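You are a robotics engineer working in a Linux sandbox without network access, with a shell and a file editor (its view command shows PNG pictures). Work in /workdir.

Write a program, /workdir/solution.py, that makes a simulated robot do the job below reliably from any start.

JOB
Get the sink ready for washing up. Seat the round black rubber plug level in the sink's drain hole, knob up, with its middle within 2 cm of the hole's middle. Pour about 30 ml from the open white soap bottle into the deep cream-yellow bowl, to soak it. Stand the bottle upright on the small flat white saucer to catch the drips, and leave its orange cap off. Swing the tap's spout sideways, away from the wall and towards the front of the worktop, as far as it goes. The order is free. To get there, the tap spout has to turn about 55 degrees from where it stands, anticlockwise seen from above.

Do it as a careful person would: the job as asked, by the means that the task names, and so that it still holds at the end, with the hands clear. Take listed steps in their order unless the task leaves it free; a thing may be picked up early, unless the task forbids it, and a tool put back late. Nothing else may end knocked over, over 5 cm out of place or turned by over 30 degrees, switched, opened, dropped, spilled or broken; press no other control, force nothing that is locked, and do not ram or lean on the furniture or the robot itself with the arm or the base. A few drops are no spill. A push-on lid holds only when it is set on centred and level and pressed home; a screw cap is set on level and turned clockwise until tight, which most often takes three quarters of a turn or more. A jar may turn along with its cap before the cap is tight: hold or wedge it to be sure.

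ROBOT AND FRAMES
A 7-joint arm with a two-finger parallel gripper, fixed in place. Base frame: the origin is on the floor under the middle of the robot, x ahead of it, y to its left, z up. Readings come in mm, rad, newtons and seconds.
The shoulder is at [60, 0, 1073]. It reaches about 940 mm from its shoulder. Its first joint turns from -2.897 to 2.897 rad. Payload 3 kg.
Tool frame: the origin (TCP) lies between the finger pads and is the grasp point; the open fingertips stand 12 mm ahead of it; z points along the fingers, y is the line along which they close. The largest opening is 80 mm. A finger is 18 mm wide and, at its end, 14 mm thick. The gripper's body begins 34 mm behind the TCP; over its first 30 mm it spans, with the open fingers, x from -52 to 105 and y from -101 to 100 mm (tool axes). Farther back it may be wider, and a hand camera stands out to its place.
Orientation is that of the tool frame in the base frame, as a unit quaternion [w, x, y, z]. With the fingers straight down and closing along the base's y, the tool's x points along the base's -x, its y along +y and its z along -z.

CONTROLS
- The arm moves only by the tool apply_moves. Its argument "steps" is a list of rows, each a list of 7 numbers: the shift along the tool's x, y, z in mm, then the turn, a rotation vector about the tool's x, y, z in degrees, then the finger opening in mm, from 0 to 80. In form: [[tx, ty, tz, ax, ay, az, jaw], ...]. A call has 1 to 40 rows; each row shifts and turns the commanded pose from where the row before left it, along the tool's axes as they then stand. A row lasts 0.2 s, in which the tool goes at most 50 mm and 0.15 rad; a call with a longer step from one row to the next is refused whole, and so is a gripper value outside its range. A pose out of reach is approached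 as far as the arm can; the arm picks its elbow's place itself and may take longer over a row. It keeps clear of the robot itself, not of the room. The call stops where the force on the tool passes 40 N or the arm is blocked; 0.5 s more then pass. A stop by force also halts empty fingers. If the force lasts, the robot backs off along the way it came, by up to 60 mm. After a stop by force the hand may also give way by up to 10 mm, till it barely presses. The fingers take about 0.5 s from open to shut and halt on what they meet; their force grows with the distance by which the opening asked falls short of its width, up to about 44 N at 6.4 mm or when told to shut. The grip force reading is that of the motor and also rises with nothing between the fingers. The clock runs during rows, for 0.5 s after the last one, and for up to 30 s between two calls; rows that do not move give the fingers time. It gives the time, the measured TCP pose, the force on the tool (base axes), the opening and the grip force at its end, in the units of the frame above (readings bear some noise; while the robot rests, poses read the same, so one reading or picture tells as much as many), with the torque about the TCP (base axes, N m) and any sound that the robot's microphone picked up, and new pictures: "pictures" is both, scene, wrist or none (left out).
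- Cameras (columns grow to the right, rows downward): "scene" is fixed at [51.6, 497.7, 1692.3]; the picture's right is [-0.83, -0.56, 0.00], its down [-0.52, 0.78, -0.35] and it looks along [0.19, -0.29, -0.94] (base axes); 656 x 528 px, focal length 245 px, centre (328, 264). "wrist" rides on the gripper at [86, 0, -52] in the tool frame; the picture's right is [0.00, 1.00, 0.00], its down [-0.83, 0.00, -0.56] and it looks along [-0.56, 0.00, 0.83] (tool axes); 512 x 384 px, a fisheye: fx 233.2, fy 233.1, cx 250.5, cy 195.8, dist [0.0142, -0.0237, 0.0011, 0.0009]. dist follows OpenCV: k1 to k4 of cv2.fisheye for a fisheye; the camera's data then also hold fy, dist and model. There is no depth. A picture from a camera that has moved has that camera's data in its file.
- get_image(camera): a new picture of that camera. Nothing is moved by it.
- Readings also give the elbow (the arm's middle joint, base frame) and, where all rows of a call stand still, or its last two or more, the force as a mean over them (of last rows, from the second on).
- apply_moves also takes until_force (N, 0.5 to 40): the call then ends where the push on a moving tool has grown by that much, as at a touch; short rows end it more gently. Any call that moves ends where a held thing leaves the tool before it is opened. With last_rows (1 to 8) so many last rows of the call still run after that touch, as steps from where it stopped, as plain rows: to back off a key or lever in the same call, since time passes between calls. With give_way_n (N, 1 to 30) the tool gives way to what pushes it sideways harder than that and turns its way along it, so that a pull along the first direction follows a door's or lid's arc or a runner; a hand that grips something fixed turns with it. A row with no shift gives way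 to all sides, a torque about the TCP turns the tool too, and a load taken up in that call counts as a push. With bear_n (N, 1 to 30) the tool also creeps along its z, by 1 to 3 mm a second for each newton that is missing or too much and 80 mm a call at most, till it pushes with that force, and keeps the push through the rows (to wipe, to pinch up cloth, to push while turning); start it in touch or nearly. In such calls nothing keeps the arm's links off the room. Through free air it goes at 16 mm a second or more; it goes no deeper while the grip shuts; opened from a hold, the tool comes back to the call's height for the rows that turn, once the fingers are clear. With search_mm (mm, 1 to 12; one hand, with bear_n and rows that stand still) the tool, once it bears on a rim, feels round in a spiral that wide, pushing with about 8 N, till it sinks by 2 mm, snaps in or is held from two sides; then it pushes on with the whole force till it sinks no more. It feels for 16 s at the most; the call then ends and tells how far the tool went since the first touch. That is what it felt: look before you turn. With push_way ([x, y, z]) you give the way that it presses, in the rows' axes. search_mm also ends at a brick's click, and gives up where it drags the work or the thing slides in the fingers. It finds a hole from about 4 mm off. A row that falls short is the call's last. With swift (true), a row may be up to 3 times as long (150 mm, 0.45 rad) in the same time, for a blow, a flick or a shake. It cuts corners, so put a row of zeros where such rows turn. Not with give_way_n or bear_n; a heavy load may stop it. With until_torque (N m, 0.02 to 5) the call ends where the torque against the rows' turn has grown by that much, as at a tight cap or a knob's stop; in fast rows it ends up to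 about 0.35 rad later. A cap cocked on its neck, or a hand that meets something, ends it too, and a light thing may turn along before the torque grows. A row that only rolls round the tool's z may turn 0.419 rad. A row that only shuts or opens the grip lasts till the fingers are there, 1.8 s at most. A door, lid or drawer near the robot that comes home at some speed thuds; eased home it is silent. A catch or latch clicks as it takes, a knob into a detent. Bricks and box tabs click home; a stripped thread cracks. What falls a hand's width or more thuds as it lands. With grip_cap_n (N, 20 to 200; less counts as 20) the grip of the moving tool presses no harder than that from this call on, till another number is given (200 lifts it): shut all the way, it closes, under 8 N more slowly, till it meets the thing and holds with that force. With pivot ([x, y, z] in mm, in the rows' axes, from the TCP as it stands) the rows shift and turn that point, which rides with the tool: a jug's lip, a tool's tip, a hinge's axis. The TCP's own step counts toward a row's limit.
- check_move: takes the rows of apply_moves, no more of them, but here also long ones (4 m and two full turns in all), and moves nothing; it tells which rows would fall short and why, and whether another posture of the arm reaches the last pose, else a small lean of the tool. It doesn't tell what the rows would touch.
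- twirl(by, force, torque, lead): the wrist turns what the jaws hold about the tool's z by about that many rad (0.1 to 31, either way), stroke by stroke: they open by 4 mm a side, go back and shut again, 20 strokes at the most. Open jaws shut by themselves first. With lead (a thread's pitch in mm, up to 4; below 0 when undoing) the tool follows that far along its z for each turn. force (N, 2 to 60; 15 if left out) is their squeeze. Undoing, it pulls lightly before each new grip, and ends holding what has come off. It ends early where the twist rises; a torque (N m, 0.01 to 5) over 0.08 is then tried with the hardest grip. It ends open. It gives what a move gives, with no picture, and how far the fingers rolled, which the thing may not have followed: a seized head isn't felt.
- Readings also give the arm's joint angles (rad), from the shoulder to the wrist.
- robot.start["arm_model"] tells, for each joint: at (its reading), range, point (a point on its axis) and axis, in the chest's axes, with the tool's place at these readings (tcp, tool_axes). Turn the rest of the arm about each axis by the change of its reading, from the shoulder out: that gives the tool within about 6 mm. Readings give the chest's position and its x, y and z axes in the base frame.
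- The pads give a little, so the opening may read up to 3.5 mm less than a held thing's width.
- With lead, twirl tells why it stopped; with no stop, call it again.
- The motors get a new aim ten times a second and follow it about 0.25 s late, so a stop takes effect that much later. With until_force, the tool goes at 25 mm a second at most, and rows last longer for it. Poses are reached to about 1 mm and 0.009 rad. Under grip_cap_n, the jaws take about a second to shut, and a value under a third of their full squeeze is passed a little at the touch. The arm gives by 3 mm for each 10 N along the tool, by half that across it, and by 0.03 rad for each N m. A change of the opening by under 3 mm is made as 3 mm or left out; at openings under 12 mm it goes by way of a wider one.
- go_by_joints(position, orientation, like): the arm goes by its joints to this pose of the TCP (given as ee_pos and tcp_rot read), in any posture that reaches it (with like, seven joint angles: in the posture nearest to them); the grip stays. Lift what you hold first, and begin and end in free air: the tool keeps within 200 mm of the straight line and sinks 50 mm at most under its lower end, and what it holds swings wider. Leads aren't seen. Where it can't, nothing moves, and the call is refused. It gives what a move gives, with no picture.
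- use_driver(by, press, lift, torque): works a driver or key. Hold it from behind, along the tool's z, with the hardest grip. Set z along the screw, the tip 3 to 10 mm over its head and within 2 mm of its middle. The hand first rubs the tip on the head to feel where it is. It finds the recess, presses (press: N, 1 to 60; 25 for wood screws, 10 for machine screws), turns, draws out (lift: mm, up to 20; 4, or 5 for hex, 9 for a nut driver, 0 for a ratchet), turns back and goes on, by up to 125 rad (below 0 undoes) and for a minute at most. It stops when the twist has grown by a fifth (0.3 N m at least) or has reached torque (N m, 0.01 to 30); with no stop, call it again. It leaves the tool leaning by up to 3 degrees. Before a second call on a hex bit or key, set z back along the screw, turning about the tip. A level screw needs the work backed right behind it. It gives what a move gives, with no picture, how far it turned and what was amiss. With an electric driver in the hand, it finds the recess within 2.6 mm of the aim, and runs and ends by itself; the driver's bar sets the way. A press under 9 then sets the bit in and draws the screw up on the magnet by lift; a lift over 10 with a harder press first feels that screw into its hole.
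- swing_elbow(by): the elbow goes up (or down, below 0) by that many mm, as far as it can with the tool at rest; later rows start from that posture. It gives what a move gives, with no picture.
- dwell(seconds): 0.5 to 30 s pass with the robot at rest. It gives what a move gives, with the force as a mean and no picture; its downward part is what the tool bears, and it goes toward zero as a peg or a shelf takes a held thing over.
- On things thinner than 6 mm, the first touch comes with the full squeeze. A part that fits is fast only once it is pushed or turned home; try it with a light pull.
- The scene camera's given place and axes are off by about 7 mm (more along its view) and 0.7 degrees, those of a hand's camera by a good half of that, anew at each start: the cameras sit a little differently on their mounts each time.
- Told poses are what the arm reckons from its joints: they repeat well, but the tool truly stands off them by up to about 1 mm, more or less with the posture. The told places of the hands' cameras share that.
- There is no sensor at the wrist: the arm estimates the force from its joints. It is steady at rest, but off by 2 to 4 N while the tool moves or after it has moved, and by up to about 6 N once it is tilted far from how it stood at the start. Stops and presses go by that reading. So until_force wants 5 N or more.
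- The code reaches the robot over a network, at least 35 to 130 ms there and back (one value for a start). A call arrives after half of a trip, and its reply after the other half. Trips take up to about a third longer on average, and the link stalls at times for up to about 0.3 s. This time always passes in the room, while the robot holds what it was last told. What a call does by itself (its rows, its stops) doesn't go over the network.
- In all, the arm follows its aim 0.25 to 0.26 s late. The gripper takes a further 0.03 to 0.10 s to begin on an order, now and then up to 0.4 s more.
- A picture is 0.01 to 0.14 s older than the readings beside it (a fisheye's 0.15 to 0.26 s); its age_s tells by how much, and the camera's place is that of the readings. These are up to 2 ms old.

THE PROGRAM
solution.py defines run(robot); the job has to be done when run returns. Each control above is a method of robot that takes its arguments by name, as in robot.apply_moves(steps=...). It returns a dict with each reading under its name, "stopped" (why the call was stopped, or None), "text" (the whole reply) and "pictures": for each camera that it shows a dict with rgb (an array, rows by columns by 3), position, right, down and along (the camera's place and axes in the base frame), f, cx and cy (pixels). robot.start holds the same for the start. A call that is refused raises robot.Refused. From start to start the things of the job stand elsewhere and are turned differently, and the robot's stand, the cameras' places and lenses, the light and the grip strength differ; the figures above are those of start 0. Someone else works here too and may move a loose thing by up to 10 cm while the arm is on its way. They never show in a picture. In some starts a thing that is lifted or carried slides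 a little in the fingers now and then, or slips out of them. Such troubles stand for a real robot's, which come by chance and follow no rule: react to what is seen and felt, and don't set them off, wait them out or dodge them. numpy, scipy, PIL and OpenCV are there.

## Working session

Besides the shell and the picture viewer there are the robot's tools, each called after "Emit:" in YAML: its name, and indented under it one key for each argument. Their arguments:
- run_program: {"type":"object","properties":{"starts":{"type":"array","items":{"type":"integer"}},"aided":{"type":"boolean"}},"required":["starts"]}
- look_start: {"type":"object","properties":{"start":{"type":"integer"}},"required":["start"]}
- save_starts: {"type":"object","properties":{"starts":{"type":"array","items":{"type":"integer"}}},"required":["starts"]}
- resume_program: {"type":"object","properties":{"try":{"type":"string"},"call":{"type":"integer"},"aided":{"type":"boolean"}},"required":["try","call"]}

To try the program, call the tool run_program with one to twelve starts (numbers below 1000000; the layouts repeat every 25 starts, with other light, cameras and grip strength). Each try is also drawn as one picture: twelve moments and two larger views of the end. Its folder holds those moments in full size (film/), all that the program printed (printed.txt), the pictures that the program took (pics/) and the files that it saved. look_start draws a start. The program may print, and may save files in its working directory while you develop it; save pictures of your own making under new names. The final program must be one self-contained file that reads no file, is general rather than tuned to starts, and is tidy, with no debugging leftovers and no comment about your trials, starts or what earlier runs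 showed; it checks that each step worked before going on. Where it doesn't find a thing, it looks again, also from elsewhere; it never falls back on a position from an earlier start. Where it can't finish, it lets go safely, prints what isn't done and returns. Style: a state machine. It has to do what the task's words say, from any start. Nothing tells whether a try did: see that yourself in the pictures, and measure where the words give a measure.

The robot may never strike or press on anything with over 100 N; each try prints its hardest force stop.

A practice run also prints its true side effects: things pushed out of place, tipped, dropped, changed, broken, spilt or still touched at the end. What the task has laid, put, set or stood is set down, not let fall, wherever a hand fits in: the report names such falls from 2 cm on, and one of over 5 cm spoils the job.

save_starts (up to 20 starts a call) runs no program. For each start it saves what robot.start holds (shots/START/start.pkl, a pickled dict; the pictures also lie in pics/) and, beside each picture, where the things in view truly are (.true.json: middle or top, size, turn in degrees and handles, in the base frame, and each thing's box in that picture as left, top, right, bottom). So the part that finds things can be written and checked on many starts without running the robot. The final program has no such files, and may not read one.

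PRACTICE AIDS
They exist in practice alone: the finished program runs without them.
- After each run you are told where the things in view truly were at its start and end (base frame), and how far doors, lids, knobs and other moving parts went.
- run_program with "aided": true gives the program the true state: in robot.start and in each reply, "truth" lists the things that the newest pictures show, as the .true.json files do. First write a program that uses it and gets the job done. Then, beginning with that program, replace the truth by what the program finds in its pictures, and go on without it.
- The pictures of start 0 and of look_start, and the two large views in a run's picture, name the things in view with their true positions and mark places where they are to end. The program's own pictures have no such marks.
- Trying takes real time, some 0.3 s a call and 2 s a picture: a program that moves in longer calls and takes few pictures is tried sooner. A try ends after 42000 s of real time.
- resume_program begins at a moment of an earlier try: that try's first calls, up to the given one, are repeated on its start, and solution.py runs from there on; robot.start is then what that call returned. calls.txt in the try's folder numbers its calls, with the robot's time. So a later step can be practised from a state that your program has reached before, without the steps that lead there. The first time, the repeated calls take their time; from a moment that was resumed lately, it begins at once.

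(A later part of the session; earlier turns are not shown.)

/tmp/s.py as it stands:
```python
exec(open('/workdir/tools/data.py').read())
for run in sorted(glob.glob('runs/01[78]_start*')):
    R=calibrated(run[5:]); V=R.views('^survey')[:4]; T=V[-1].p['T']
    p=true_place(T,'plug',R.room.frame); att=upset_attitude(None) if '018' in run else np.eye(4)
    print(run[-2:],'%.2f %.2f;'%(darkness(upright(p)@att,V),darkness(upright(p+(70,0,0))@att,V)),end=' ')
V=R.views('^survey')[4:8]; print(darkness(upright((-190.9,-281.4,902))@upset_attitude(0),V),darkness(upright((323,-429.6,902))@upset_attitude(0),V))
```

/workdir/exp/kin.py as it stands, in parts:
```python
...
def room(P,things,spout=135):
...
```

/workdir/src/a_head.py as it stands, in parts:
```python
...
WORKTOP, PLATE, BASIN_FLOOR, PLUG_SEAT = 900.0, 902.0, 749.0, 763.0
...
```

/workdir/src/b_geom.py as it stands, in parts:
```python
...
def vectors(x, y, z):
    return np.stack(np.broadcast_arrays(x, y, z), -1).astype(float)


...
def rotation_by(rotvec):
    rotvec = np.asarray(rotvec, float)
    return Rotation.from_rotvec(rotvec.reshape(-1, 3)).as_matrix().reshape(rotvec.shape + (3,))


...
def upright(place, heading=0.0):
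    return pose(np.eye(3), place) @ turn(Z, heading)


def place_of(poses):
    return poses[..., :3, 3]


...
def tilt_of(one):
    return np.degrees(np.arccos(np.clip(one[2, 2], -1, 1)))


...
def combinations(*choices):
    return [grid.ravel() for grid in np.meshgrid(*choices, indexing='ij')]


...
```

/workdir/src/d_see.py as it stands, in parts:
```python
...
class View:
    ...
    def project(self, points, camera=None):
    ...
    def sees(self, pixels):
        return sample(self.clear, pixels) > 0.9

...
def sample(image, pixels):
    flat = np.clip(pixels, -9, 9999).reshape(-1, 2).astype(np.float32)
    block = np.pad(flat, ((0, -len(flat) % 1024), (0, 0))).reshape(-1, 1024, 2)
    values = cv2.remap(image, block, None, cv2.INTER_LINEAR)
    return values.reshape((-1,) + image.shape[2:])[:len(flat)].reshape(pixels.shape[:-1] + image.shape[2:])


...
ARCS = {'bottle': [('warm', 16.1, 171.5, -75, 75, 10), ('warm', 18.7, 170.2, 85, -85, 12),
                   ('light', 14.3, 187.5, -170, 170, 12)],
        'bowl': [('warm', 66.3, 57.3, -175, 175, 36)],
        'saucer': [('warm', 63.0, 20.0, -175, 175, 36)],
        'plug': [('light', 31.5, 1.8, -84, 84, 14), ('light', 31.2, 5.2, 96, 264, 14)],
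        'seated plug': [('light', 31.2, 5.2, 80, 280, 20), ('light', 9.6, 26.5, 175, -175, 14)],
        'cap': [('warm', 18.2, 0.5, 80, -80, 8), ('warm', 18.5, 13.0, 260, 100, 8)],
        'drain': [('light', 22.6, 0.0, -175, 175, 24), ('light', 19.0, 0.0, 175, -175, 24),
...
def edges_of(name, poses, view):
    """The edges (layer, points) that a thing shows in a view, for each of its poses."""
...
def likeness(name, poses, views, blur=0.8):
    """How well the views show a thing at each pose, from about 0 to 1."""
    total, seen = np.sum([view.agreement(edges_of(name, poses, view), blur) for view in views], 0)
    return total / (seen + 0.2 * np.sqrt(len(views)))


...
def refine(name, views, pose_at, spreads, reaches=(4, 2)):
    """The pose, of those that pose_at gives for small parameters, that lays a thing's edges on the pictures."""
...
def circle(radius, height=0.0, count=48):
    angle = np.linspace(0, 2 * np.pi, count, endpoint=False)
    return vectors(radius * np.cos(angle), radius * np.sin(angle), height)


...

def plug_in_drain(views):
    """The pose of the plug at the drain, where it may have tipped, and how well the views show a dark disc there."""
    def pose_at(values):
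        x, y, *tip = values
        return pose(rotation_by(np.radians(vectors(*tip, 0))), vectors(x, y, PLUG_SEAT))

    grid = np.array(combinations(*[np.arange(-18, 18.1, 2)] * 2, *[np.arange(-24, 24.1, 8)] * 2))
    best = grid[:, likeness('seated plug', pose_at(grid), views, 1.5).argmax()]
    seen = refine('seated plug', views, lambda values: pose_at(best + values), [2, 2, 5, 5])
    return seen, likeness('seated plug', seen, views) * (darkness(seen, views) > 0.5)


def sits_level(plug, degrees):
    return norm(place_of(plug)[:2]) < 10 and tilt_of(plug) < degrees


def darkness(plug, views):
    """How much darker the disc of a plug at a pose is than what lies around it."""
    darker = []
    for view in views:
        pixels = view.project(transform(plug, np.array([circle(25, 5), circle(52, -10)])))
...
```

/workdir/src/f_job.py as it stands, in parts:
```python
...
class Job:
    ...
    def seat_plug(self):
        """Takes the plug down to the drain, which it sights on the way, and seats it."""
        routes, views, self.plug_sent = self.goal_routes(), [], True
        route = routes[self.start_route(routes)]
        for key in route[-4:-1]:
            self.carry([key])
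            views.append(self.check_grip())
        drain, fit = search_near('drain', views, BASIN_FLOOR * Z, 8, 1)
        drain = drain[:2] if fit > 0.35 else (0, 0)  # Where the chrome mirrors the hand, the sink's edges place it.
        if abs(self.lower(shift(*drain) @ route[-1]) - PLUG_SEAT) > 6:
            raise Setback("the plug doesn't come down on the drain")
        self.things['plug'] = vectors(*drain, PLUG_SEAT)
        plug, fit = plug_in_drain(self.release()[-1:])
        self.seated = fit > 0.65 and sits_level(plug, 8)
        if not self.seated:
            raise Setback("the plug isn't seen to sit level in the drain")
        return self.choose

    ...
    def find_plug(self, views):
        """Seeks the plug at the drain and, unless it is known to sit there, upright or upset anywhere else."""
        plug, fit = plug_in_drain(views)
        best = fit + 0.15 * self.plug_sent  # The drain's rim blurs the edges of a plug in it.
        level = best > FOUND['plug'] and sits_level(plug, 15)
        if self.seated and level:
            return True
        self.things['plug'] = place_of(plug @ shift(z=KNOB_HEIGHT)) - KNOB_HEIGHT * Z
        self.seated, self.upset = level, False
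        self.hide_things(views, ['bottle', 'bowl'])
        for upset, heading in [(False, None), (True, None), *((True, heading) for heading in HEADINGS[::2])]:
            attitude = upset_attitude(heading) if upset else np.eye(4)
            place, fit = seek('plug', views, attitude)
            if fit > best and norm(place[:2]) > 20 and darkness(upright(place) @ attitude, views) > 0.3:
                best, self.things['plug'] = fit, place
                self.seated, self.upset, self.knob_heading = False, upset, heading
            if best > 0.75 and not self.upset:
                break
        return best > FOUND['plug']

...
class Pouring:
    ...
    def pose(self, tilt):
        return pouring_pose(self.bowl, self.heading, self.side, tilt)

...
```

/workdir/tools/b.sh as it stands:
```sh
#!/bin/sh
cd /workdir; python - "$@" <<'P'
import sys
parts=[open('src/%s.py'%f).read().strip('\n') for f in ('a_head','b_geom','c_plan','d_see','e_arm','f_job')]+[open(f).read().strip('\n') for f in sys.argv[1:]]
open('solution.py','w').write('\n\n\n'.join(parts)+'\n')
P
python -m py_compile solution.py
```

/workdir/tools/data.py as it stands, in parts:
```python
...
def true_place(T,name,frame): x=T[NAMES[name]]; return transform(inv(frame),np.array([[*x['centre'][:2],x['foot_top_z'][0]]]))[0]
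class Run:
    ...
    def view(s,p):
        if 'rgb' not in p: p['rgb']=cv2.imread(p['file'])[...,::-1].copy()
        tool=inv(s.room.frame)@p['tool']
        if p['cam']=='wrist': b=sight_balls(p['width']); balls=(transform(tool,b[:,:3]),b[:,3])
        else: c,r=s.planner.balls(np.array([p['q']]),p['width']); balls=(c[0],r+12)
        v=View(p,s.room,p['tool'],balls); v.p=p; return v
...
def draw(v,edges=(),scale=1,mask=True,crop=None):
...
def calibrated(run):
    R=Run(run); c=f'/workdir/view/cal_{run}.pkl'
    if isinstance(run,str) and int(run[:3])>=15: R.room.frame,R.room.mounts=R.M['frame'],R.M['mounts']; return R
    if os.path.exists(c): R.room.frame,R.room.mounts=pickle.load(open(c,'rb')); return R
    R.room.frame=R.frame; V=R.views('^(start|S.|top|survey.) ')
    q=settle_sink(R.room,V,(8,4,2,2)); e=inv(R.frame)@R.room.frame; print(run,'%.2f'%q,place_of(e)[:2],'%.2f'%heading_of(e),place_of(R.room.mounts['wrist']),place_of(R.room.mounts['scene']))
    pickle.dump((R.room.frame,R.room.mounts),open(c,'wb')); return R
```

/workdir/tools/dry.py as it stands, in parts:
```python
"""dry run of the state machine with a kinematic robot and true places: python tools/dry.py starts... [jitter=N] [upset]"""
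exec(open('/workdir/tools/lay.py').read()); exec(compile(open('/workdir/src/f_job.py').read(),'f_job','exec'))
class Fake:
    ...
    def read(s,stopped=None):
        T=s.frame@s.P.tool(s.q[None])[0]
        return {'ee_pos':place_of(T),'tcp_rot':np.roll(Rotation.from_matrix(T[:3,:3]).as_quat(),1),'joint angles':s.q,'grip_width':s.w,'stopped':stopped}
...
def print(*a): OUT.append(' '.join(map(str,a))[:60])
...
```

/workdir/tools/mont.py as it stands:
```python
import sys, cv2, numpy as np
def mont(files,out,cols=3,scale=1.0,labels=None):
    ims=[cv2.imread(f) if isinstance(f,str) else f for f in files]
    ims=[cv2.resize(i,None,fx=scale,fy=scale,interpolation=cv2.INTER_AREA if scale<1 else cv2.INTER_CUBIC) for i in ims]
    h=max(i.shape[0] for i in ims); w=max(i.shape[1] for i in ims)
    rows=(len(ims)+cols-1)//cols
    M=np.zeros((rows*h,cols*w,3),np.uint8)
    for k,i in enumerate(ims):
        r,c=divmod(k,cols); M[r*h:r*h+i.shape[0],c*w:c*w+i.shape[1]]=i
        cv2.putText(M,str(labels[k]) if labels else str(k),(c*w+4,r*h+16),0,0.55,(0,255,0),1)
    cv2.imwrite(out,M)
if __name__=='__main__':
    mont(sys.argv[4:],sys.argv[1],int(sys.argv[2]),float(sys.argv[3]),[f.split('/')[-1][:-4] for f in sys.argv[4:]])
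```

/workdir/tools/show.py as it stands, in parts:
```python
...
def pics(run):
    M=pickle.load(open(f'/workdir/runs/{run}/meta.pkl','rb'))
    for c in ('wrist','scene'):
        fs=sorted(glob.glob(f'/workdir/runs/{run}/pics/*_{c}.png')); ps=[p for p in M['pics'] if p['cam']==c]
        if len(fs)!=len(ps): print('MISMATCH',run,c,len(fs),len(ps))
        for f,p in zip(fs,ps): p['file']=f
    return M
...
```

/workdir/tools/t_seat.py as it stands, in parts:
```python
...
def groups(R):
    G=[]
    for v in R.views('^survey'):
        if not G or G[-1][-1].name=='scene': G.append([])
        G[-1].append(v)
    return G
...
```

View /workdir/view/a.png

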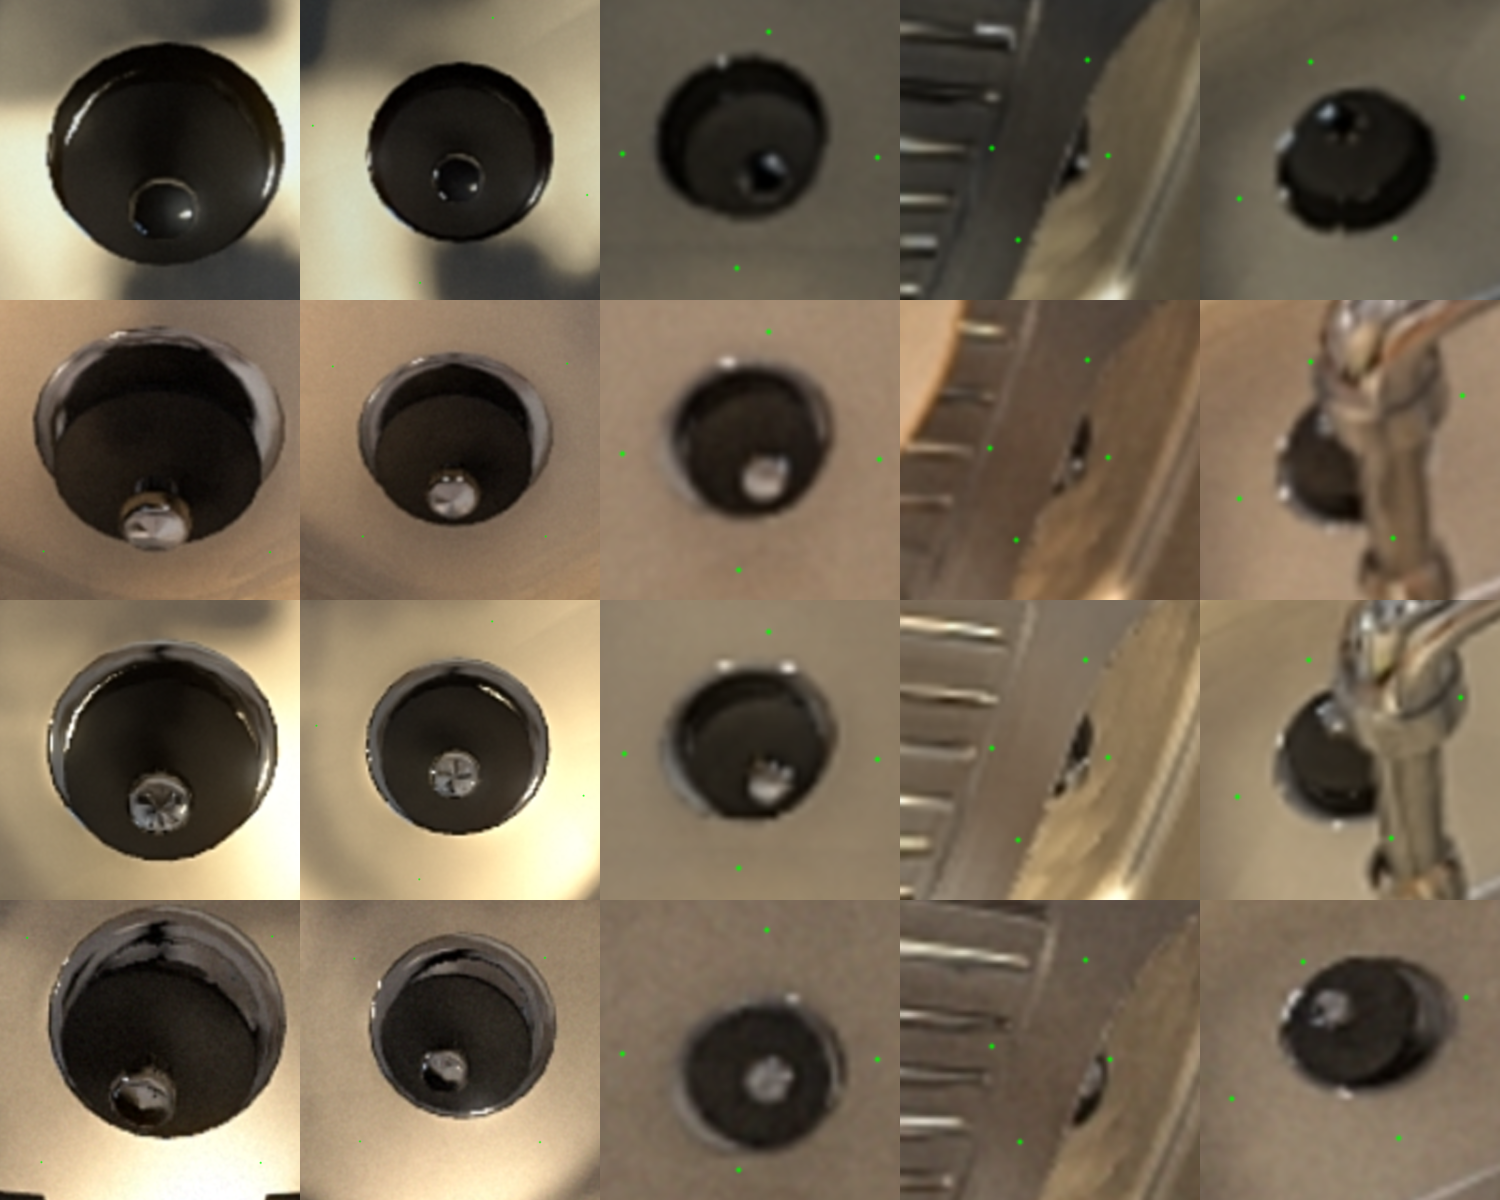

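```bash
cd /workdir && export OMP_NUM_THREADS=1 OPENBLAS_NUM_THREADS=1 && cat > /tmp/w2.py <<'E'
exec(open('/workdir/tools/data.py').read())
ARCS['dim']=[('light', 31.2, 4.0, 75, -75, 16), ('light', 8.6, 26.5, -175, 175, 14)]
def pid(name,views):
    def pose_at(values):
        x, y, *tip = values
        return pose(rotation_by(np.radians(vectors(*tip, 0))), vectors(x, y, PLUG_SEAT))
    grid = np.array(combinations(*[np.arange(-18, 18.1, 2)] * 2, *[np.arange(-24, 24.1, 8)] * 2))
    best = grid[:, likeness(name, pose_at(grid), views, 1.5).argmax()]
    seen = refine(name, views, lambda values: pose_at(best + values), [2, 2, 5, 5])
    return '%s %s t%2.0f f%.2f d%.1f'%(name[:3],place_of(seen)[:2].round(),tilt_of(seen),likeness(name, seen, views),darkness(seen, views))
def ring(views):
    d=[]
    for v in views:
        px=v.project(np.array([circle(38,750),circle(50,750)])); a,b=sample(v.layers['light'],px); d+=list((b-a)[v.sees(px).all(0)])
    return np.round(np.percentile(d or [0],[25,50]),2).tolist()
for run in sys.argv[1:]:
    R=calibrated(run)
    k=[i for i,p in enumerate(R.pics) if p['tag']=='seat_plug']
    S=[p for p in R.pics if p['tag']=='survey']; groups=[];cur=[]
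    for p in S:
        cur.append(p)
        if p['cam']=='scene': groups.append(cur); cur=[]
    G=[('empty',groups[0])]
    if k:
        j=k[0]
        while j+1 in k: j+=1
        G+=[('close',[R.pics[j]]),('close2',R.pics[j-1:j+1])]+[('after',g) for g in groups if g[0]['n']>R.pics[j]['n']][:1]
    for tag,g in G:
        V=[R.view(p) for p in g]; t=true_place(g[-1]['T'],'plug',R.room.frame)
        print(run,tag,t.round(),'ring',ring(V),'|',pid('seated plug',V),'|',pid('dim',V),flush=True)
E
python /tmp/w2.py 022_start35 021_start35 020_start35 022_start36 022_start45 020_start34 022_start46 022_start47
```

```text
022_start35 empty [ -95. -280.  902.] ring [0.26, 0.75] | sea [3. 3.] t26 f0.50 d1.0 | dim [ 1. -2.] t17 f0.14 d1.1
022_start35 close [  1.   2. 763.] ring [1.3, 1.83] | sea [ -9. -11.] t37 f0.62 d1.3 | dim [4. 0.] t 8 f0.61 d1.4
022_start35 close2 [  1.   2. 763.] ring [1.17, 1.61] | sea [10. -7.] t31 f0.47 d1.6 | dim [4. 0.] t18 f0.48 d1.4
022_start35 after [  1.   2. 763.] ring [0.27, 0.82] | sea [ -7. -10.] t36 f0.56 d1.0 | dim [0. 1.] t 4 f0.42 d0.9
021_start35 empty [ -95. -280.  902.] ring [0.26, 0.74] | sea [3. 3.] t27 f0.50 d1.0 | dim [-16. -18.] t35 f0.16 d0.2
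020_start35 empty [ -95. -280.  902.] ring [0.3, 0.76] | sea [4. 2.] t25 f0.51 d1.1 | dim [ 1. 14.] t29 f0.18 d0.3
022_start36 empty [-163. -253.  902.] ring [0.02, 0.1] | sea [11.  6.] t32 f0.37 d0.0 | dim [-13.  -2.] t36 f0.19 d0.0
022_start36 close [  0.   1. 763.] ring [0.2, 0.48] | sea [0. 2.] t 1 f0.81 d1.3 | dim [ 6. -1.] t28 f0.24 d1.2
022_start36 close2 [  0.   1. 763.] ring [0.06, 0.44] | sea [-0.  3.] t 5 f0.75 d1.3 | dim [ 4. -2.] t18 f0.19 d1.2
022_start36 after [  0.   1. 763.] ring [-0.0, 0.11] | sea [-1.  1.] t 4 f0.54 d0.6 | dim [17. 15.] t30 f0.22 d0.0
022_start45 empty [ -37. -227.  902.] ring [0.08, 0.26] | sea [-5. -6.] t24 f0.35 d0.3 | dim [-7.  8.] t27 f0.16 d0.1
022_start45 close [ -1.  -0. 762.] ring [0.58, 0.71] | sea [-1. -2.] t 5 f0.78 d1.4 | dim [-18. -19.] t21 f0.24 d0.0
022_start45 close2 [ -1.  -0. 762.] ring [0.56, 0.77] | sea [ 0. -2.] t 3 f0.81 d1.4 | dim [18. 18.] t25 f0.25 d0.1
022_start45 after [ -1.  -0. 762.] ring [0.02, 0.37] | sea [2. 3.] t10 f0.57 d0.9 | dim [  6. -12.] t31 f0.16 d0.3
020_start34 empty [-143. -359.  902.] ring [0.0, 0.18] | sea [ 3. 13.] t30 f0.39 d0.1 | dim [8. 2.] t26 f0.24 d0.0
020_start34 close [-11.  -4. 747.] ring [0.36, 0.47] | sea [ 7. -4.] t 9 f0.52 d0.7 | dim [-11. -14.] t27 f0.27 d0.9
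020_start34 close2 [-11.  -4. 747.] ring [0.35, 0.53] | sea [ 6. -6.] t15 f0.55 d1.1 | dim [-11.   6.] t35 f0.28 d0.6
020_start34 after [-11.  -4. 747.] ring [0.05, 0.36] | sea [-5. -0.] t29 f0.69 d0.9 | dim [6. 6.] t16 f0.23 d0.4
022_start46 empty [-123. -341.  902.] ring [0.06, 0.17] | sea [ 1. -4.] t30 f0.37 d0.2 | dim [ 7. -7.] t36 f0.18 d0.1
022_start46 close [  1.   0. 763.] ring [0.55, 0.63] | sea [-0. -2.] t 3 f0.81 d1.4 | dim [ 12. -14.] t29 f0.22 d0.7
022_start46 close2 [  1.   0. 763.] ring [0.49, 0.63] | sea [ 1. -2.] t 1 f0.83 d1.4 | dim [18. 18.] t30 f0.26 d0.2
022_start46 after [  1.   0. 763.] ring [0.03, 0.32] | sea [1. 2.] t 7 f0.58 d0.9 | dim [  4. -13.] t32 f0.17 d0.3
022_start47 empty [  77. -335.  902.] ring [0.04, 0.23] | sea [-8.  7.] t28 f0.47 d0.2 | dim [12. -8.] t 7 f0.14 d0.1
022_start47 close [  0.  -0. 763.] ring [0.09, 0.44] | sea [2. 0.] t 4 f0.75 d1.1 | dim [ 8. -3.] t34 f0.25 d1.0
022_start47 close2 [  0.  -0. 763.] ring [0.11, 0.4] | sea [1. 1.] t 5 f0.69 d1.2 | dim [ 0. -4.] t 8 f0.22 d1.1
022_start47 after [  0.  -0. 763.] ring [0.05, 0.37] | sea [1. 1.] t 6 f0.67 d1.0 | dim [  5. -10.] t25 f0.19 d0.3
```

```bash
cd /workdir && export OMP_NUM_THREADS=1 OPENBLAS_NUM_THREADS=1 && cat > /tmp/w3.py <<'E'
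exec(open('/workdir/tools/data.py').read())
R=calibrated('022_start35')
P={p['n']:p for p in R.pics}
t=true_place(P[60]['T'],'plug',R.room.frame)
def pid(name,views):
    def pose_at(values):
        x, y, *tip = values
        return pose(rotation_by(np.radians(vectors(*tip, 0))), vectors(x, y, PLUG_SEAT))
    grid = np.array(combinations(*[np.arange(-18, 18.1, 2)] * 2, *[np.arange(-24, 24.1, 8)] * 2))
    best = grid[:, likeness(name, pose_at(grid), views, 1.5).argmax()]
    seen = refine(name, views, lambda values: pose_at(best + values), [2, 2, 5, 5])
    return '%s t%2.0f f%.2f'%(place_of(seen)[:2].round(),tilt_of(seen),likeness(name, seen, views)),seen
VS=[[R.view(P[n]) for n in g] for g in ([59],[60],[61,62,63,64])]
ims=[]
for arcs in ([('light', 31.2, 4.0, 75, -75, 16), ('light', 8.6, 26.5, -175, 175, 14)],
             [('light', 31.5, 1.8, 60, -60, 16), ('light', 8.6, 26.5, -175, 175, 14)],
             [('light', 31.5, 1.8, 60, -60, 14), ('light', 8.6, 26.5, -175, 175, 14),('light', 31.2, 5.2, 150, 210, 6)],
             [('light', 31.2, 5.2, 60, -60, 14), ('light', 8.6, 26.5, -175, 175, 14),('light', 31.2, 5.2, 150, 210, 6)],
             [('light', 31.2, 5.2, 60, -60, 14), ('light', 8.0, 26.5, -175, 175, 14)],
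             [('light', 31.2, 5.2, 90, -90, 16), ('light', 8.0, 26.5, -175, 175, 14)],
             [('light', 31.5, 3.0, 90, -90, 16), ('light', 8.0, 26.5, -175, 175, 14)],
             ):
    ARCS['dim']=arcs
    print(arcs); print('   ',[pid('dim',V)[0] for V in VS])
ARCS['dim']=[('light', 31.5, 1.8, 60, -60, 14), ('light', 8.6, 26.5, -175, 175, 14),('light', 31.2, 5.2, 150, 210, 6)]
for V in VS:
    v=V[0]; v.lens['rgb']=(255*(v.lens['rgb']/255)**0.5).astype('u1')
    ims.append(draw(v,edges_of('dim',upright(t),v),scale=5,mask=False,crop=600))
cv2.imwrite('/workdir/view/a.png',np.hstack(ims))
E
python /tmp/w3.py
```

```text
[('light', 31.2, 4.0, 75, -75, 16), ('light', 8.6, 26.5, -175, 175, 14)]
    ['[4. 1.] t19 f0.43', '[4. 0.] t 8 f0.61', '[0. 1.] t 4 f0.42']
[('light', 31.5, 1.8, 60, -60, 16), ('light', 8.6, 26.5, -175, 175, 14)]
    ['[4. 0.] t17 f0.49', '[ 3. -0.] t 7 f0.61', '[1. 3.] t 8 f0.46']
[('light', 31.5, 1.8, 60, -60, 14), ('light', 8.6, 26.5, -175, 175, 14), ('light', 31.2, 5.2, 150, 210, 6)]
    ['[4. 1.] t18 f0.54', '[-2.  1.] t 5 f0.47', '[1. 1.] t 4 f0.53']
[('light', 31.2, 5.2, 60, -60, 14), ('light', 8.6, 26.5, -175, 175, 14), ('light', 31.2, 5.2, 150, 210, 6)]
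    ['[4. 1.] t19 f0.51', '[-2.  1.] t 6 f0.47', '[-0.  1.] t 6 f0.51']
[('light', 31.2, 5.2, 60, -60, 14), ('light', 8.0, 26.5, -175, 175, 14)]
    ['[4. 0.] t18 f0.40', '[ 4. -0.] t 8 f0.64', '[1. 2.] t10 f0.46']
[('light', 31.2, 5.2, 90, -90, 16), ('light', 8.0, 26.5, -175, 175, 14)]
    ['[4. 1.] t17 f0.43', '[4. 0.] t 8 f0.62', '[1. 1.] t 3 f0.41']
[('light', 31.5, 3.0, 90, -90, 16), ('light', 8.0, 26.5, -175, 175, 14)]
    ['[4. 1.] t17 f0.43', '[3. 0.] t 7 f0.62', '[1. 1.] t 3 f0.42']
```

View /workdir/view/a.png

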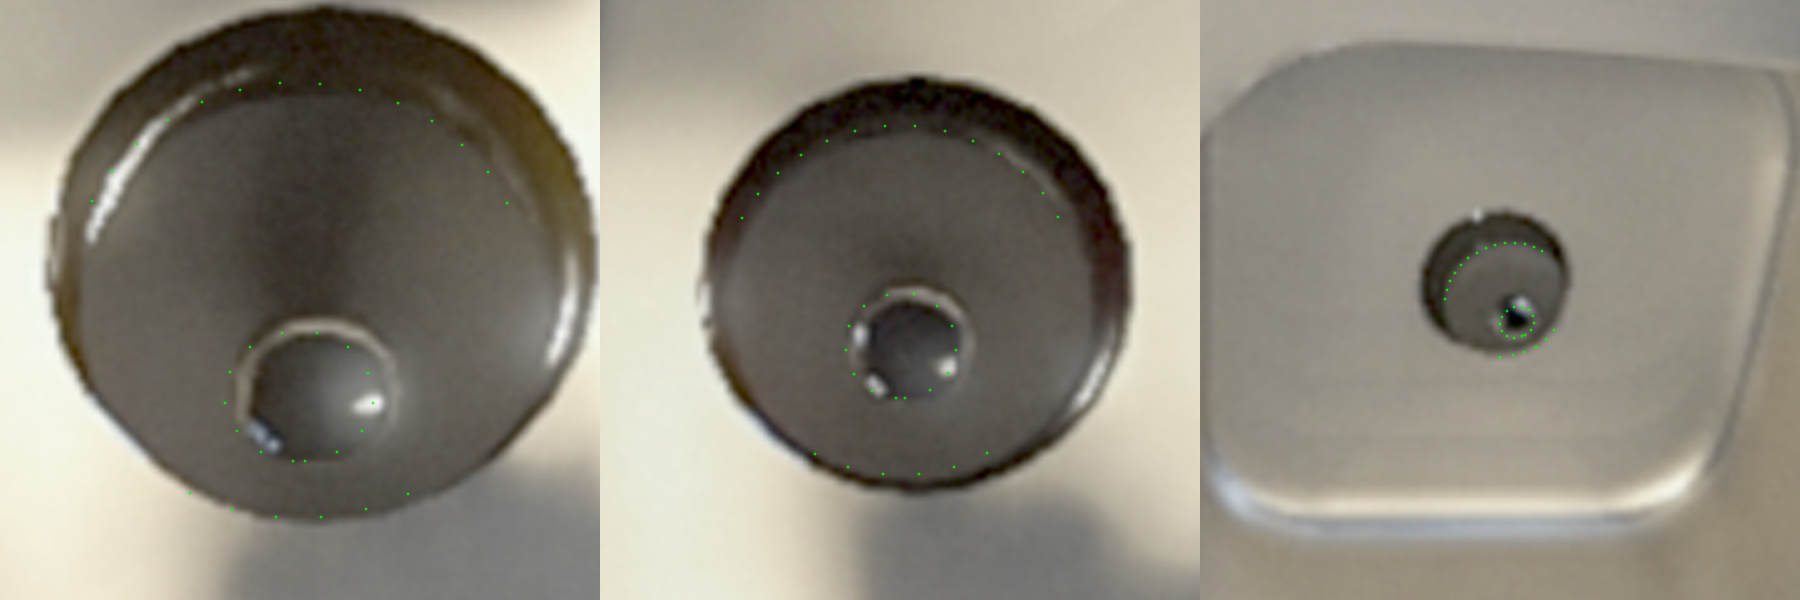

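```bash
cd /workdir && export OMP_NUM_THREADS=1 OPENBLAS_NUM_THREADS=1 && python - <<'E'
import re
p='src/d_see.py'; s=open(p).read()
s=s.replace("""        'cap': [('warm', 18.2""","""        'plug on black': [('light', 31.5, 1.8, 60, -60, 16), ('light', 8.6, 26.5, -175, 175, 14)],
        'cap': [('warm', 18.2""")
old=s[s.index("def plug_in_drain(views):"):s.index("def sits_level(")]
new='''def plug_in_drain(views):
    """The pose of the plug at the drain, where it may have tipped, and how well the views show a dark disc there.

    Where the chrome of the knob and the drain mirrors a dark room, the edges are reversed and fainter.
    """
    def pose_at(values):
        x, y, *tip = values
        return pose(rotation_by(np.radians(vectors(*tip, 0))), vectors(x, y, PLUG_SEAT))

    def match(name):
        best = grid[:, likeness(name, pose_at(grid), views, 1.5).argmax()]
        seen = refine(name, views, lambda values: pose_at(best + values), [2, 2, 5, 5])
        return seen, likeness(name, seen, views) * (darkness(seen, views) > 0.5)

    grid = np.array(combinations(*[np.arange(-18, 18.1, 2)] * 2, *[np.arange(-24, 24.1, 8)] * 2))
    plug, fit = match('plug on black')
    return (plug, fit + 0.15) if fit > 0.38 else match('seated plug')


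'''
s=s.replace(old,new); open(p,'w').write(s)
p='src/f_job.py'; s=open(p).read()
s=s.replace("self.seated = fit > 0.65 and sits_level(plug, 8)","self.seated = fit > 0.65 and sits_level(plug, 11)")
s=s.replace("""        if self.seated and level:
            return True
""","""        if self.seated and (level or darkness(upright(self.things['plug']), views) > 0.5):
            return True
""")
open(p,'w').write(s)
E
cat > /tmp/w4.py <<'E'
exec(open('/workdir/tools/data.py').read())
def pid(name,views):
    def pose_at(values):
        x, y, *tip = values
        return pose(rotation_by(np.radians(vectors(*tip, 0))), vectors(x, y, PLUG_SEAT))
    grid = np.array(combinations(*[np.arange(-18, 18.1, 2)] * 2, *[np.arange(-24, 24.1, 8)] * 2))
    best = grid[:, likeness(name, pose_at(grid), views, 1.5).argmax()]
    seen = refine(name, views, lambda values: pose_at(best + values), [2, 2, 5, 5])
    return likeness(name, seen, views)*(darkness(seen, views)>.5)
for run in sys.argv[1:]:
    try: R=calibrated(run)
    except Exception as e: print(run,e); continue
    k=[i for i,p in enumerate(R.pics) if p['tag']=='seat_plug']
    S=[p for p in R.pics if p['tag']=='survey']; groups=[];cur=[]
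    for p in S:
        cur.append(p)
        if p['cam']=='scene': groups.append(cur); cur=[]
    G=[('empty',groups[0])]
    if k:
        j=k[0]
        while j+1 in k: j+=1
        G+=[('close',[R.pics[j]])]+[('after',g) for g in groups if g[0]['n']>R.pics[j]['n']][:1]
    o=[]
    for tag,g in G:
        V=[R.view(p) for p in g]; t=true_place(g[-1]['T'],'plug',R.room.frame); pl,f=plug_in_drain(V)
        o.append('%s blk %.2f -> t%2.0f f%.2f'%(tag,pid('plug on black',V),tilt_of(pl),f)+(' dk %.1f z%.0f'%(darkness(upright(PLUG_SEAT*Z),V),t[2]) if tag=='after' else ''))
    print(run,' | '.join(o),flush=True)
E
(python /tmp/w4.py $(cd runs; ls -d 017* 020*) > /tmp/w4a.txt 2>&1 &  python /tmp/w4.py $(cd runs; ls -d 021* 022*) > /tmp/w4b.txt 2>&1; wait); cat /tmp/w4a.txt /tmp/w4b.txt
```

```text
017_start1 empty blk 0.00 -> t20 f0.00 | close blk 0.35 -> t 2 f0.82 | after blk 0.00 -> t 7 f0.60 dk 1.0 z763
017_start11 empty blk 0.00 -> t34 f0.00 | close blk 0.35 -> t 1 f0.81 | after blk 0.00 -> t 4 f0.62 dk 1.0 z763
017_start13 empty blk 0.00 -> t34 f0.00 | close blk 0.15 -> t 2 f0.79 | after blk 0.00 -> t10 f0.59 dk 1.1 z763
017_start14 empty blk 0.00 -> t24 f0.00 | close blk 0.36 -> t 2 f0.82 | after blk 0.00 -> t 1 f0.60 dk 1.1 z763
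017_start16 empty blk 0.00 -> t35 f0.00 | close blk 0.34 -> t 1 f0.81 | after blk 0.00 -> t 3 f0.74 dk 1.0 z763
017_start19 empty blk 0.00 -> t11 f0.00 | close blk 0.40 -> t34 f0.55 | after blk 0.00 -> t 1 f0.73 dk 1.0 z763
017_start20 empty blk 0.00 -> t30 f0.00 | close blk 0.43 -> t32 f0.58 | after blk 0.00 -> t10 f0.59 dk 1.0 z763
017_start22 empty blk 0.00 -> t28 f0.00 | close blk 0.36 -> t 7 f0.74 | after blk 0.00 -> t 6 f0.61 dk 1.0 z763
017_start23 empty blk 0.00 -> t25 f0.00 | close blk 0.45 -> t34 f0.60 | after blk 0.00 -> t 6 f0.57 dk 1.1 z763
017_start24 empty blk 0.00 -> t24 f0.00 | close blk 0.36 -> t 1 f0.81 | after blk 0.00 -> t 7 f0.57 dk 0.9 z763
017_start4 empty blk 0.00 -> t31 f0.00 | close blk 0.35 -> t 1 f0.80 | after blk 0.00 -> t 6 f0.62 dk 1.0 z763
017_start5 empty blk 0.00 -> t36 f0.00 | close blk 0.32 -> t 1 f0.81 | after blk 0.00 -> t 4 f0.65 dk 0.9 z763
020_start25 empty blk 0.00 -> t28 f0.00 | close blk 0.35 -> t 3 f0.81 | after blk 0.00 -> t 6 f0.53 dk 0.9 z763
020_start27 empty blk 0.00 -> t29 f0.00 | close blk 0.26 -> t 5 f0.82 | after blk 0.25 -> t 7 f0.63 dk 1.0 z761
020_start28 empty blk 0.00 -> t35 f0.00 | close blk 0.37 -> t 3 f0.80 | after blk 0.26 -> t 5 f0.68 dk 1.0 z761
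020_start31 empty blk 0.00 -> t34 f0.00 | close blk 0.52 -> t30 f0.67 | after blk 0.00 -> t 1 f0.51 dk 0.9 z763
020_start32 empty blk 0.00 -> t34 f0.00 | close blk 0.50 -> t17 f0.65 | after blk 0.24 -> t 4 f0.78 dk 1.0 z762
020_start33 empty blk 0.00 -> t35 f0.00 | close blk 0.46 -> t33 f0.61 | after blk 0.00 -> t 5 f0.59 dk 1.0 z762
020_start34 empty blk 0.00 -> t30 f0.00 | close blk 0.35 -> t 9 f0.52 | after blk 0.00 -> t29 f0.69 dk 0.8 z747
020_start35 empty blk 0.26 -> t25 f0.51
020_start37 empty blk 0.00 -> t28 f0.00 | close blk 0.42 -> t30 f0.57 | after blk 0.00 -> t 3 f0.62 dk 1.0 z763
020_start40 empty blk 0.00 -> t25 f0.00 | close blk 0.27 -> t 1 f0.81 | after blk 0.14 -> t 2 f0.72 dk 1.0 z763
020_start42 empty blk 0.00 -> t28 f0.00 | close blk 0.34 -> t 1 f0.82 | after blk 0.00 -> t 8 f0.66 dk 1.0 z762
020_start44 empty blk 0.00 -> t32 f0.00 | close blk 0.46 -> t34 f0.61 | after blk 0.00 -> t 3 f0.66 dk 1.1 z760
021_start26 empty blk 0.00 -> t32 f0.00 | close blk 0.44 -> t35 f0.59 | after blk 0.00 -> t 4 f0.55 dk 0.9 z763
021_start29 empty blk 0.00 -> t 9 f0.00 | close blk 0.44 -> t25 f0.59 | after blk 0.00 -> t 3 f0.52 dk 0.7 z763
021_start30 empty blk 0.00 -> t34 f0.00 | close blk 0.00 -> t 2 f0.81 | after blk 0.00 -> t 4 f0.55 dk 0.6 z763
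021_start33 empty blk 0.00 -> t30 f0.00 | close blk 0.36 -> t 2 f0.81 | after blk 0.00 -> t 1 f0.61 dk 1.0 z762
021_start34 empty blk 0.00 -> t30 f0.00 | close blk 0.00 -> t 6 f0.76 | after blk 0.00 -> t 1 f0.71 dk 1.0 z763
021_start35 empty blk 0.00 -> t27 f0.50
021_start36 empty blk 0.00 -> t32 f0.00 | close blk 0.35 -> t 1 f0.82 | after blk 0.00 -> t 3 f0.57 dk 0.6 z763
021_start38 empty blk 0.00 -> t28 f0.00 | close blk 0.00 -> t 3 f0.82 | after blk 0.00 -> t 9 f0.59 dk 1.0 z763
021_start39 empty blk 0.00 -> t30 f0.00 | close blk 0.36 -> t 2 f0.80 | after blk 0.00 -> t 3 f0.47 dk 0.9 z763
021_start41 empty blk 0.00 -> t31 f0.00 | close blk 0.49 -> t32 f0.64 | after blk 0.00 -> t 4 f0.67 dk 0.9 z763
021_start43 empty blk 0.00 -> t30 f0.00 | close blk 0.15 -> t 4 f0.81 | after blk 0.00 -> t 7 f0.63 dk 1.0 z763
021_start44 empty blk 0.00 -> t33 f0.00 | close blk 0.25 -> t 2 f0.80 | after blk 0.00 -> t 4 f0.69 dk 1.2 z762
022_start35 empty blk 0.21 -> t26 f0.50 | close blk 0.61 -> t 7 f0.76 | after blk 0.46 -> t 8 f0.61 dk 0.9 z763
022_start36 empty blk 0.00 -> t32 f0.00 | close blk 0.27 -> t 1 f0.81 | after blk 0.00 -> t 4 f0.54 dk 0.7 z763
022_start39 empty blk 0.00 -> t30 f0.00 | close blk 0.49 -> t33 f0.64 | after blk 0.00 -> t 3 f0.48 dk 0.8 z762
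022_start45 empty blk 0.00 -> t24 f0.00 | close blk 0.23 -> t 5 f0.78 | after blk 0.00 -> t10 f0.57 dk 1.0 z762
022_start46 empty blk 0.00 -> t30 f0.00 | close blk 0.00 -> t 3 f0.81 | after blk 0.00 -> t 7 f0.58 dk 1.0 z763
022_start47 empty blk 0.00 -> t28 f0.00 | close blk 0.29 -> t 4 f0.75 | after blk 0.00 -> t 6 f0.67 dk 1.0 z763
022_start48 empty blk 0.00 -> t30 f0.00 | close blk 0.34 -> t 2 f0.81 | after blk 0.00 -> t 6 f0.60 dk 0.9 z763
022_start49 empty blk 0.00 -> t24 f0.00 | close blk 0.31 -> t 1 f0.82 | after blk 0.00 -> t 6 f0.60 dk 1.0 z763
022_start50 empty blk 0.00 -> t27 f0.00 | close blk 0.28 -> t 3 f0.81 | after blk 0.00 -> t 8 f0.60 dk 1.1 z763
022_start51 empty blk 0.00 -> t29 f0.00 | close blk 0.38 -> t16 f0.53 | after blk 0.00 -> t 8 f0.59 dk 1.0 z763
022_start52 empty blk 0.00 -> t28 f0.00 | close blk 0.36 -> t 1 f0.82 | after blk 0.27 -> t 6 f0.57 dk 1.0 z763
022_start53 empty blk 0.00 -> t29 f0.00 | close blk 0.40 -> t24 f0.55 | after blk 0.17 -> t 4 f0.72 dk 1.1 z763
```

```bash
cd /workdir && export OMP_NUM_THREADS=1 OPENBLAS_NUM_THREADS=1 && python - <<'E'
p='src/d_see.py'; s=open(p).read()
s=s.replace("""    def match(name):
        best = grid[:, likeness(name, pose_at(grid), views, 1.5).argmax()]
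        seen = refine(name, views, lambda values: pose_at(best + values), [2, 2, 5, 5])
        return seen, likeness(name, seen, views) * (darkness(seen, views) > 0.5)
""","""    def match(name, allowance):
        best = grid[:, likeness(name, pose_at(grid), views, 1.5).argmax()]
        seen = refine(name, views, lambda values: pose_at(best + values), [2, 2, 5, 5])
        return seen, (likeness(name, seen, views) + allowance) * (darkness(seen, views) > 0.5)
""")
s=s.replace("""    plug, fit = match('plug on black')
    return (plug, fit + 0.15) if fit > 0.38 else match('seated plug')
""","""    return max(match('seated plug', 0), match('plug on black', 0.15), key=lambda found: found[1])
""")
open(p,'w').write(s)
E
(python /tmp/w4.py $(cd runs; ls -d 017* 020*) > /tmp/w4a.txt 2>&1 &  python /tmp/w4.py $(cd runs; ls -d 021* 022*) > /tmp/w4b.txt 2>&1; wait); cat /tmp/w4a.txt /tmp/w4b.txt | awk '{print $1, $7,$8,$9,$10,$11,$12,$13,$14,$15,$16,$17,$18,$19,$20,$21,$22,$23,$24,$25}' | sed 's/blk [0-9.]* ->//g' | cut -c1-80
```

```text
017_start1 f0.00 | close  t 2 f0.82 | after  t 7 f0.60 dk 1.0
017_start11 f0.00 | close  t 1 f0.81 | after  t 4 f0.62 dk 1.0
017_start13 f0.00 | close  t 2 f0.79 | after  t10 f0.59 dk 1.1 z763
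017_start14 f0.00 | close  t 2 f0.82 | after  t 1 f0.60 dk 1.1
017_start16 f0.00 | close  t 1 f0.81 | after  t 3 f0.74 dk 1.0
017_start19 f0.00 | close  t 3 f0.79 | after  t 1 f0.73 dk 1.0
017_start20 f0.00 | close  t 3 f0.79 | after  t10 f0.59 dk 1.0 z763
017_start22 f0.00 | close  t 7 f0.74 | after  t 6 f0.61 dk 1.0
017_start23 f0.00 | close  t 1 f0.82 | after  t 6 f0.57 dk 1.1
017_start24 f0.00 | close  t 1 f0.81 | after  t 7 f0.57 dk 0.9
017_start4 f0.00 | close  t 1 f0.80 | after  t 6 f0.62 dk 1.0
017_start5 f0.00 | close  t 1 f0.81 | after  t 4 f0.65 dk 0.9
020_start25 f0.00 | close  t 3 f0.81 | after  t 6 f0.53 dk 0.9
020_start27 f0.00 | close  t 5 f0.82 | after  t 7 f0.63 dk 1.0
020_start28 f0.00 | close  t 3 f0.80 | after  t 5 f0.68 dk 1.0
020_start31 f0.00 | close  t 5 f0.74 | after  t 1 f0.51 dk 0.9
020_start32 f0.00 | close  t 3 f0.80 | after  t 4 f0.78 dk 1.0
020_start33 f0.00 | close  t 1 f0.80 | after  t 5 f0.59 dk 1.0
020_start34 f0.00 | close  t 9 f0.52 | after  t29 f0.69 dk 0.8 z747
020_start35 f0.51                  
020_start37 f0.00 | close  t 1 f0.81 | after  t 3 f0.62 dk 1.0
020_start40 f0.00 | close  t 1 f0.81 | after  t 2 f0.72 dk 1.0
020_start42 f0.00 | close  t 1 f0.82 | after  t 8 f0.66 dk 1.0
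020_start44 f0.00 | close  t 5 f0.82 | after  t 3 f0.66 dk 1.1
021_start26 f0.00 | close  t 1 f0.81 | after  t 4 f0.55 dk 0.9
021_start29 9 f0.00 | close  t 1 f0.82 | after  t 3 f0.52 dk
021_start30 f0.00 | close  t 2 f0.81 | after  t 4 f0.55 dk 0.6
021_start33 f0.00 | close  t 2 f0.81 | after  t 1 f0.61 dk 1.0
021_start34 f0.00 | close  t 6 f0.76 | after  t 1 f0.71 dk 1.0
021_start35 f0.50                  
021_start36 f0.00 | close  t 1 f0.82 | after  t 3 f0.57 dk 0.6
021_start38 f0.00 | close  t 3 f0.82 | after  t 9 f0.59 dk 1.0
021_start39 f0.00 | close  t 2 f0.80 | after  t 3 f0.47 dk 0.9
021_start41 f0.00 | close  t 3 f0.78 | after  t 4 f0.67 dk 0.9
021_start43 f0.00 | close  t 4 f0.81 | after  t 7 f0.63 dk 1.0
021_start44 f0.00 | close  t 2 f0.80 | after  t 4 f0.69 dk 1.2
022_start35 f0.50 | close  t 7 f0.76 | after  t 8 f0.61 dk 0.9
022_start36 f0.00 | close  t 1 f0.81 | after  t 4 f0.54 dk 0.7
022_start39 f0.00 | close  t 1 f0.80 | after  t 3 f0.48 dk 0.8
022_start45 f0.00 | close  t 5 f0.78 | after  t10 f0.57 dk 1.0 z762
022_start46 f0.00 | close  t 3 f0.81 | after  t 7 f0.58 dk 1.0
022_start47 f0.00 | close  t 4 f0.75 | after  t 6 f0.67 dk 1.0
022_start48 f0.00 | close  t 2 f0.81 | after  t 6 f0.60 dk 0.9
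022_start49 f0.00 | close  t 1 f0.82 | after  t 6 f0.60 dk 1.0
022_start50 f0.00 | close  t 3 f0.81 | after  t 8 f0.60 dk 1.1
022_start51 f0.00 | close  t 1 f0.81 | after  t 8 f0.59 dk 1.0
022_start52 f0.00 | close  t 1 f0.82 | after  t 6 f0.57 dk 1.0
022_start53 f0.00 | close  t 1 f0.80 | after  t 4 f0.72 dk 1.1
```

```bash
cd /workdir && cat exp/x_level.py tools/t_level.py; grep -h "Poured" runs/02[012]*/printed.txt | sort | uniq -c
```

```text
def level(job,tag):
    arm,P=job.arm,job.planner; b=job.things['bottle']; cam=np.array([87.4,0.5,-52.6])
    def at(h,dz,dx=0): R=turn(Z,h)@lean(45,180); return pose(R[...,:3,:3],b+(188+dz)*Z-R[...,:3,:3]@cam)@shift(y=dx)
    keys=stack([at(HEADINGS,150),at(HEADINGS,35)]); q,w=P.postures(keys[:,0],8); cost,_=P.follow(q,interpolate(keys[w],30,15),80,'bottle',lenient=False); cost+=norm((q-arm.joints)*P.EFFORT,axis=1)
    if not np.isfinite(cost).any() or cost.min()>15: log('NO LEVEL'); return
    k=cost.argmin(); h=HEADINGS[w[k]]; arm.grip(80); SPY.tag=tag; arm.travel(q[k])
    for dz,dx in ((90,0),(35,0),(35,-5),(35,5)):
        arm.go([at(h,dz,dx)],20); SPY.tag=tag+' %d'%dz; v=arm.look()
        if dz>50: job.refind('bottle',[v],130); b=job.things['bottle']
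    arm.go([at(h,150)])
_choose=Job.choose; DONE=[]
def choose(self):
    if not DONE and 'bottle' in self.things: DONE.append(1); level(self,'levelA')
    return _choose(self)
Job.choose=choose
def after(job):
    job.goal=None
    if 'bottle' in job.things: level(job,'levelB')
exec(open('/workdir/tools/data.py').read())
from scipy.optimize import minimize
def level(v,b,Rr=28.5):
    v.clear[:]=1
    def score(P,blur): return sum(v.agreement([(l,P)],blur)[0] for l in ('red','warm'))/2
    x,y,z=combinations(np.arange(-12,12.1,1.5),np.arange(-12,12.1,1.5),np.arange(45,108,2.))
    c=b+vectors(x,y,z); s=score(c[:,None]+circle(Rr,0,48),1.2); c=c[s.argmax()]
    ring=circle(Rr,0,120)
    d=fit_edges(lambda d:[(v,l,v.project(c+d+ring)) for l in ('warm',)],np.array([5,5,9.]),(3,2,2))
    e=fit_edges(lambda d:[(v,l,v.project(c+d+ring)) for l in ('red',)],np.array([5,5,9.]),(3,2,2))
    return (c+d-b)[2],(c+e-b)[2],s.max()
if __name__=='__main__':
  out={}
  for run in sys.argv[1:]:
    R=calibrated(run); res=[]
    for tag in 'AB':
        V=R.views(f'^level{tag} (35) wrist')
        rows=np.array([level(v,true_place(v.p['T'],'bottle',R.room.frame)) for v in V]); res.append(np.median(rows,0))
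        print(run,tag,rows[:,0],rows[:,1],(rows[:,2]*100).round())
    out[run]=(res[0]-res[1])[:2]*np.pi*28.5**2/1000; print('   ml',out[run])
     10 Poured about 28 ml.
      3 Poured about 29 ml.
      2 Poured about 30 ml.
      3 Poured about 31 ml.
      9 Poured about 32 ml.
      3 Poured about 33 ml.
      3 Poured about 34 ml.
      1 Poured about 37 ml.
      1 Poured about 42 ml.
      1 Poured about 47 ml.
```

```bash
cd /workdir && tools/b.sh exp/dev.py exp/x_level.py && wc -l solution.py
```

```text
1566 solution.py
```

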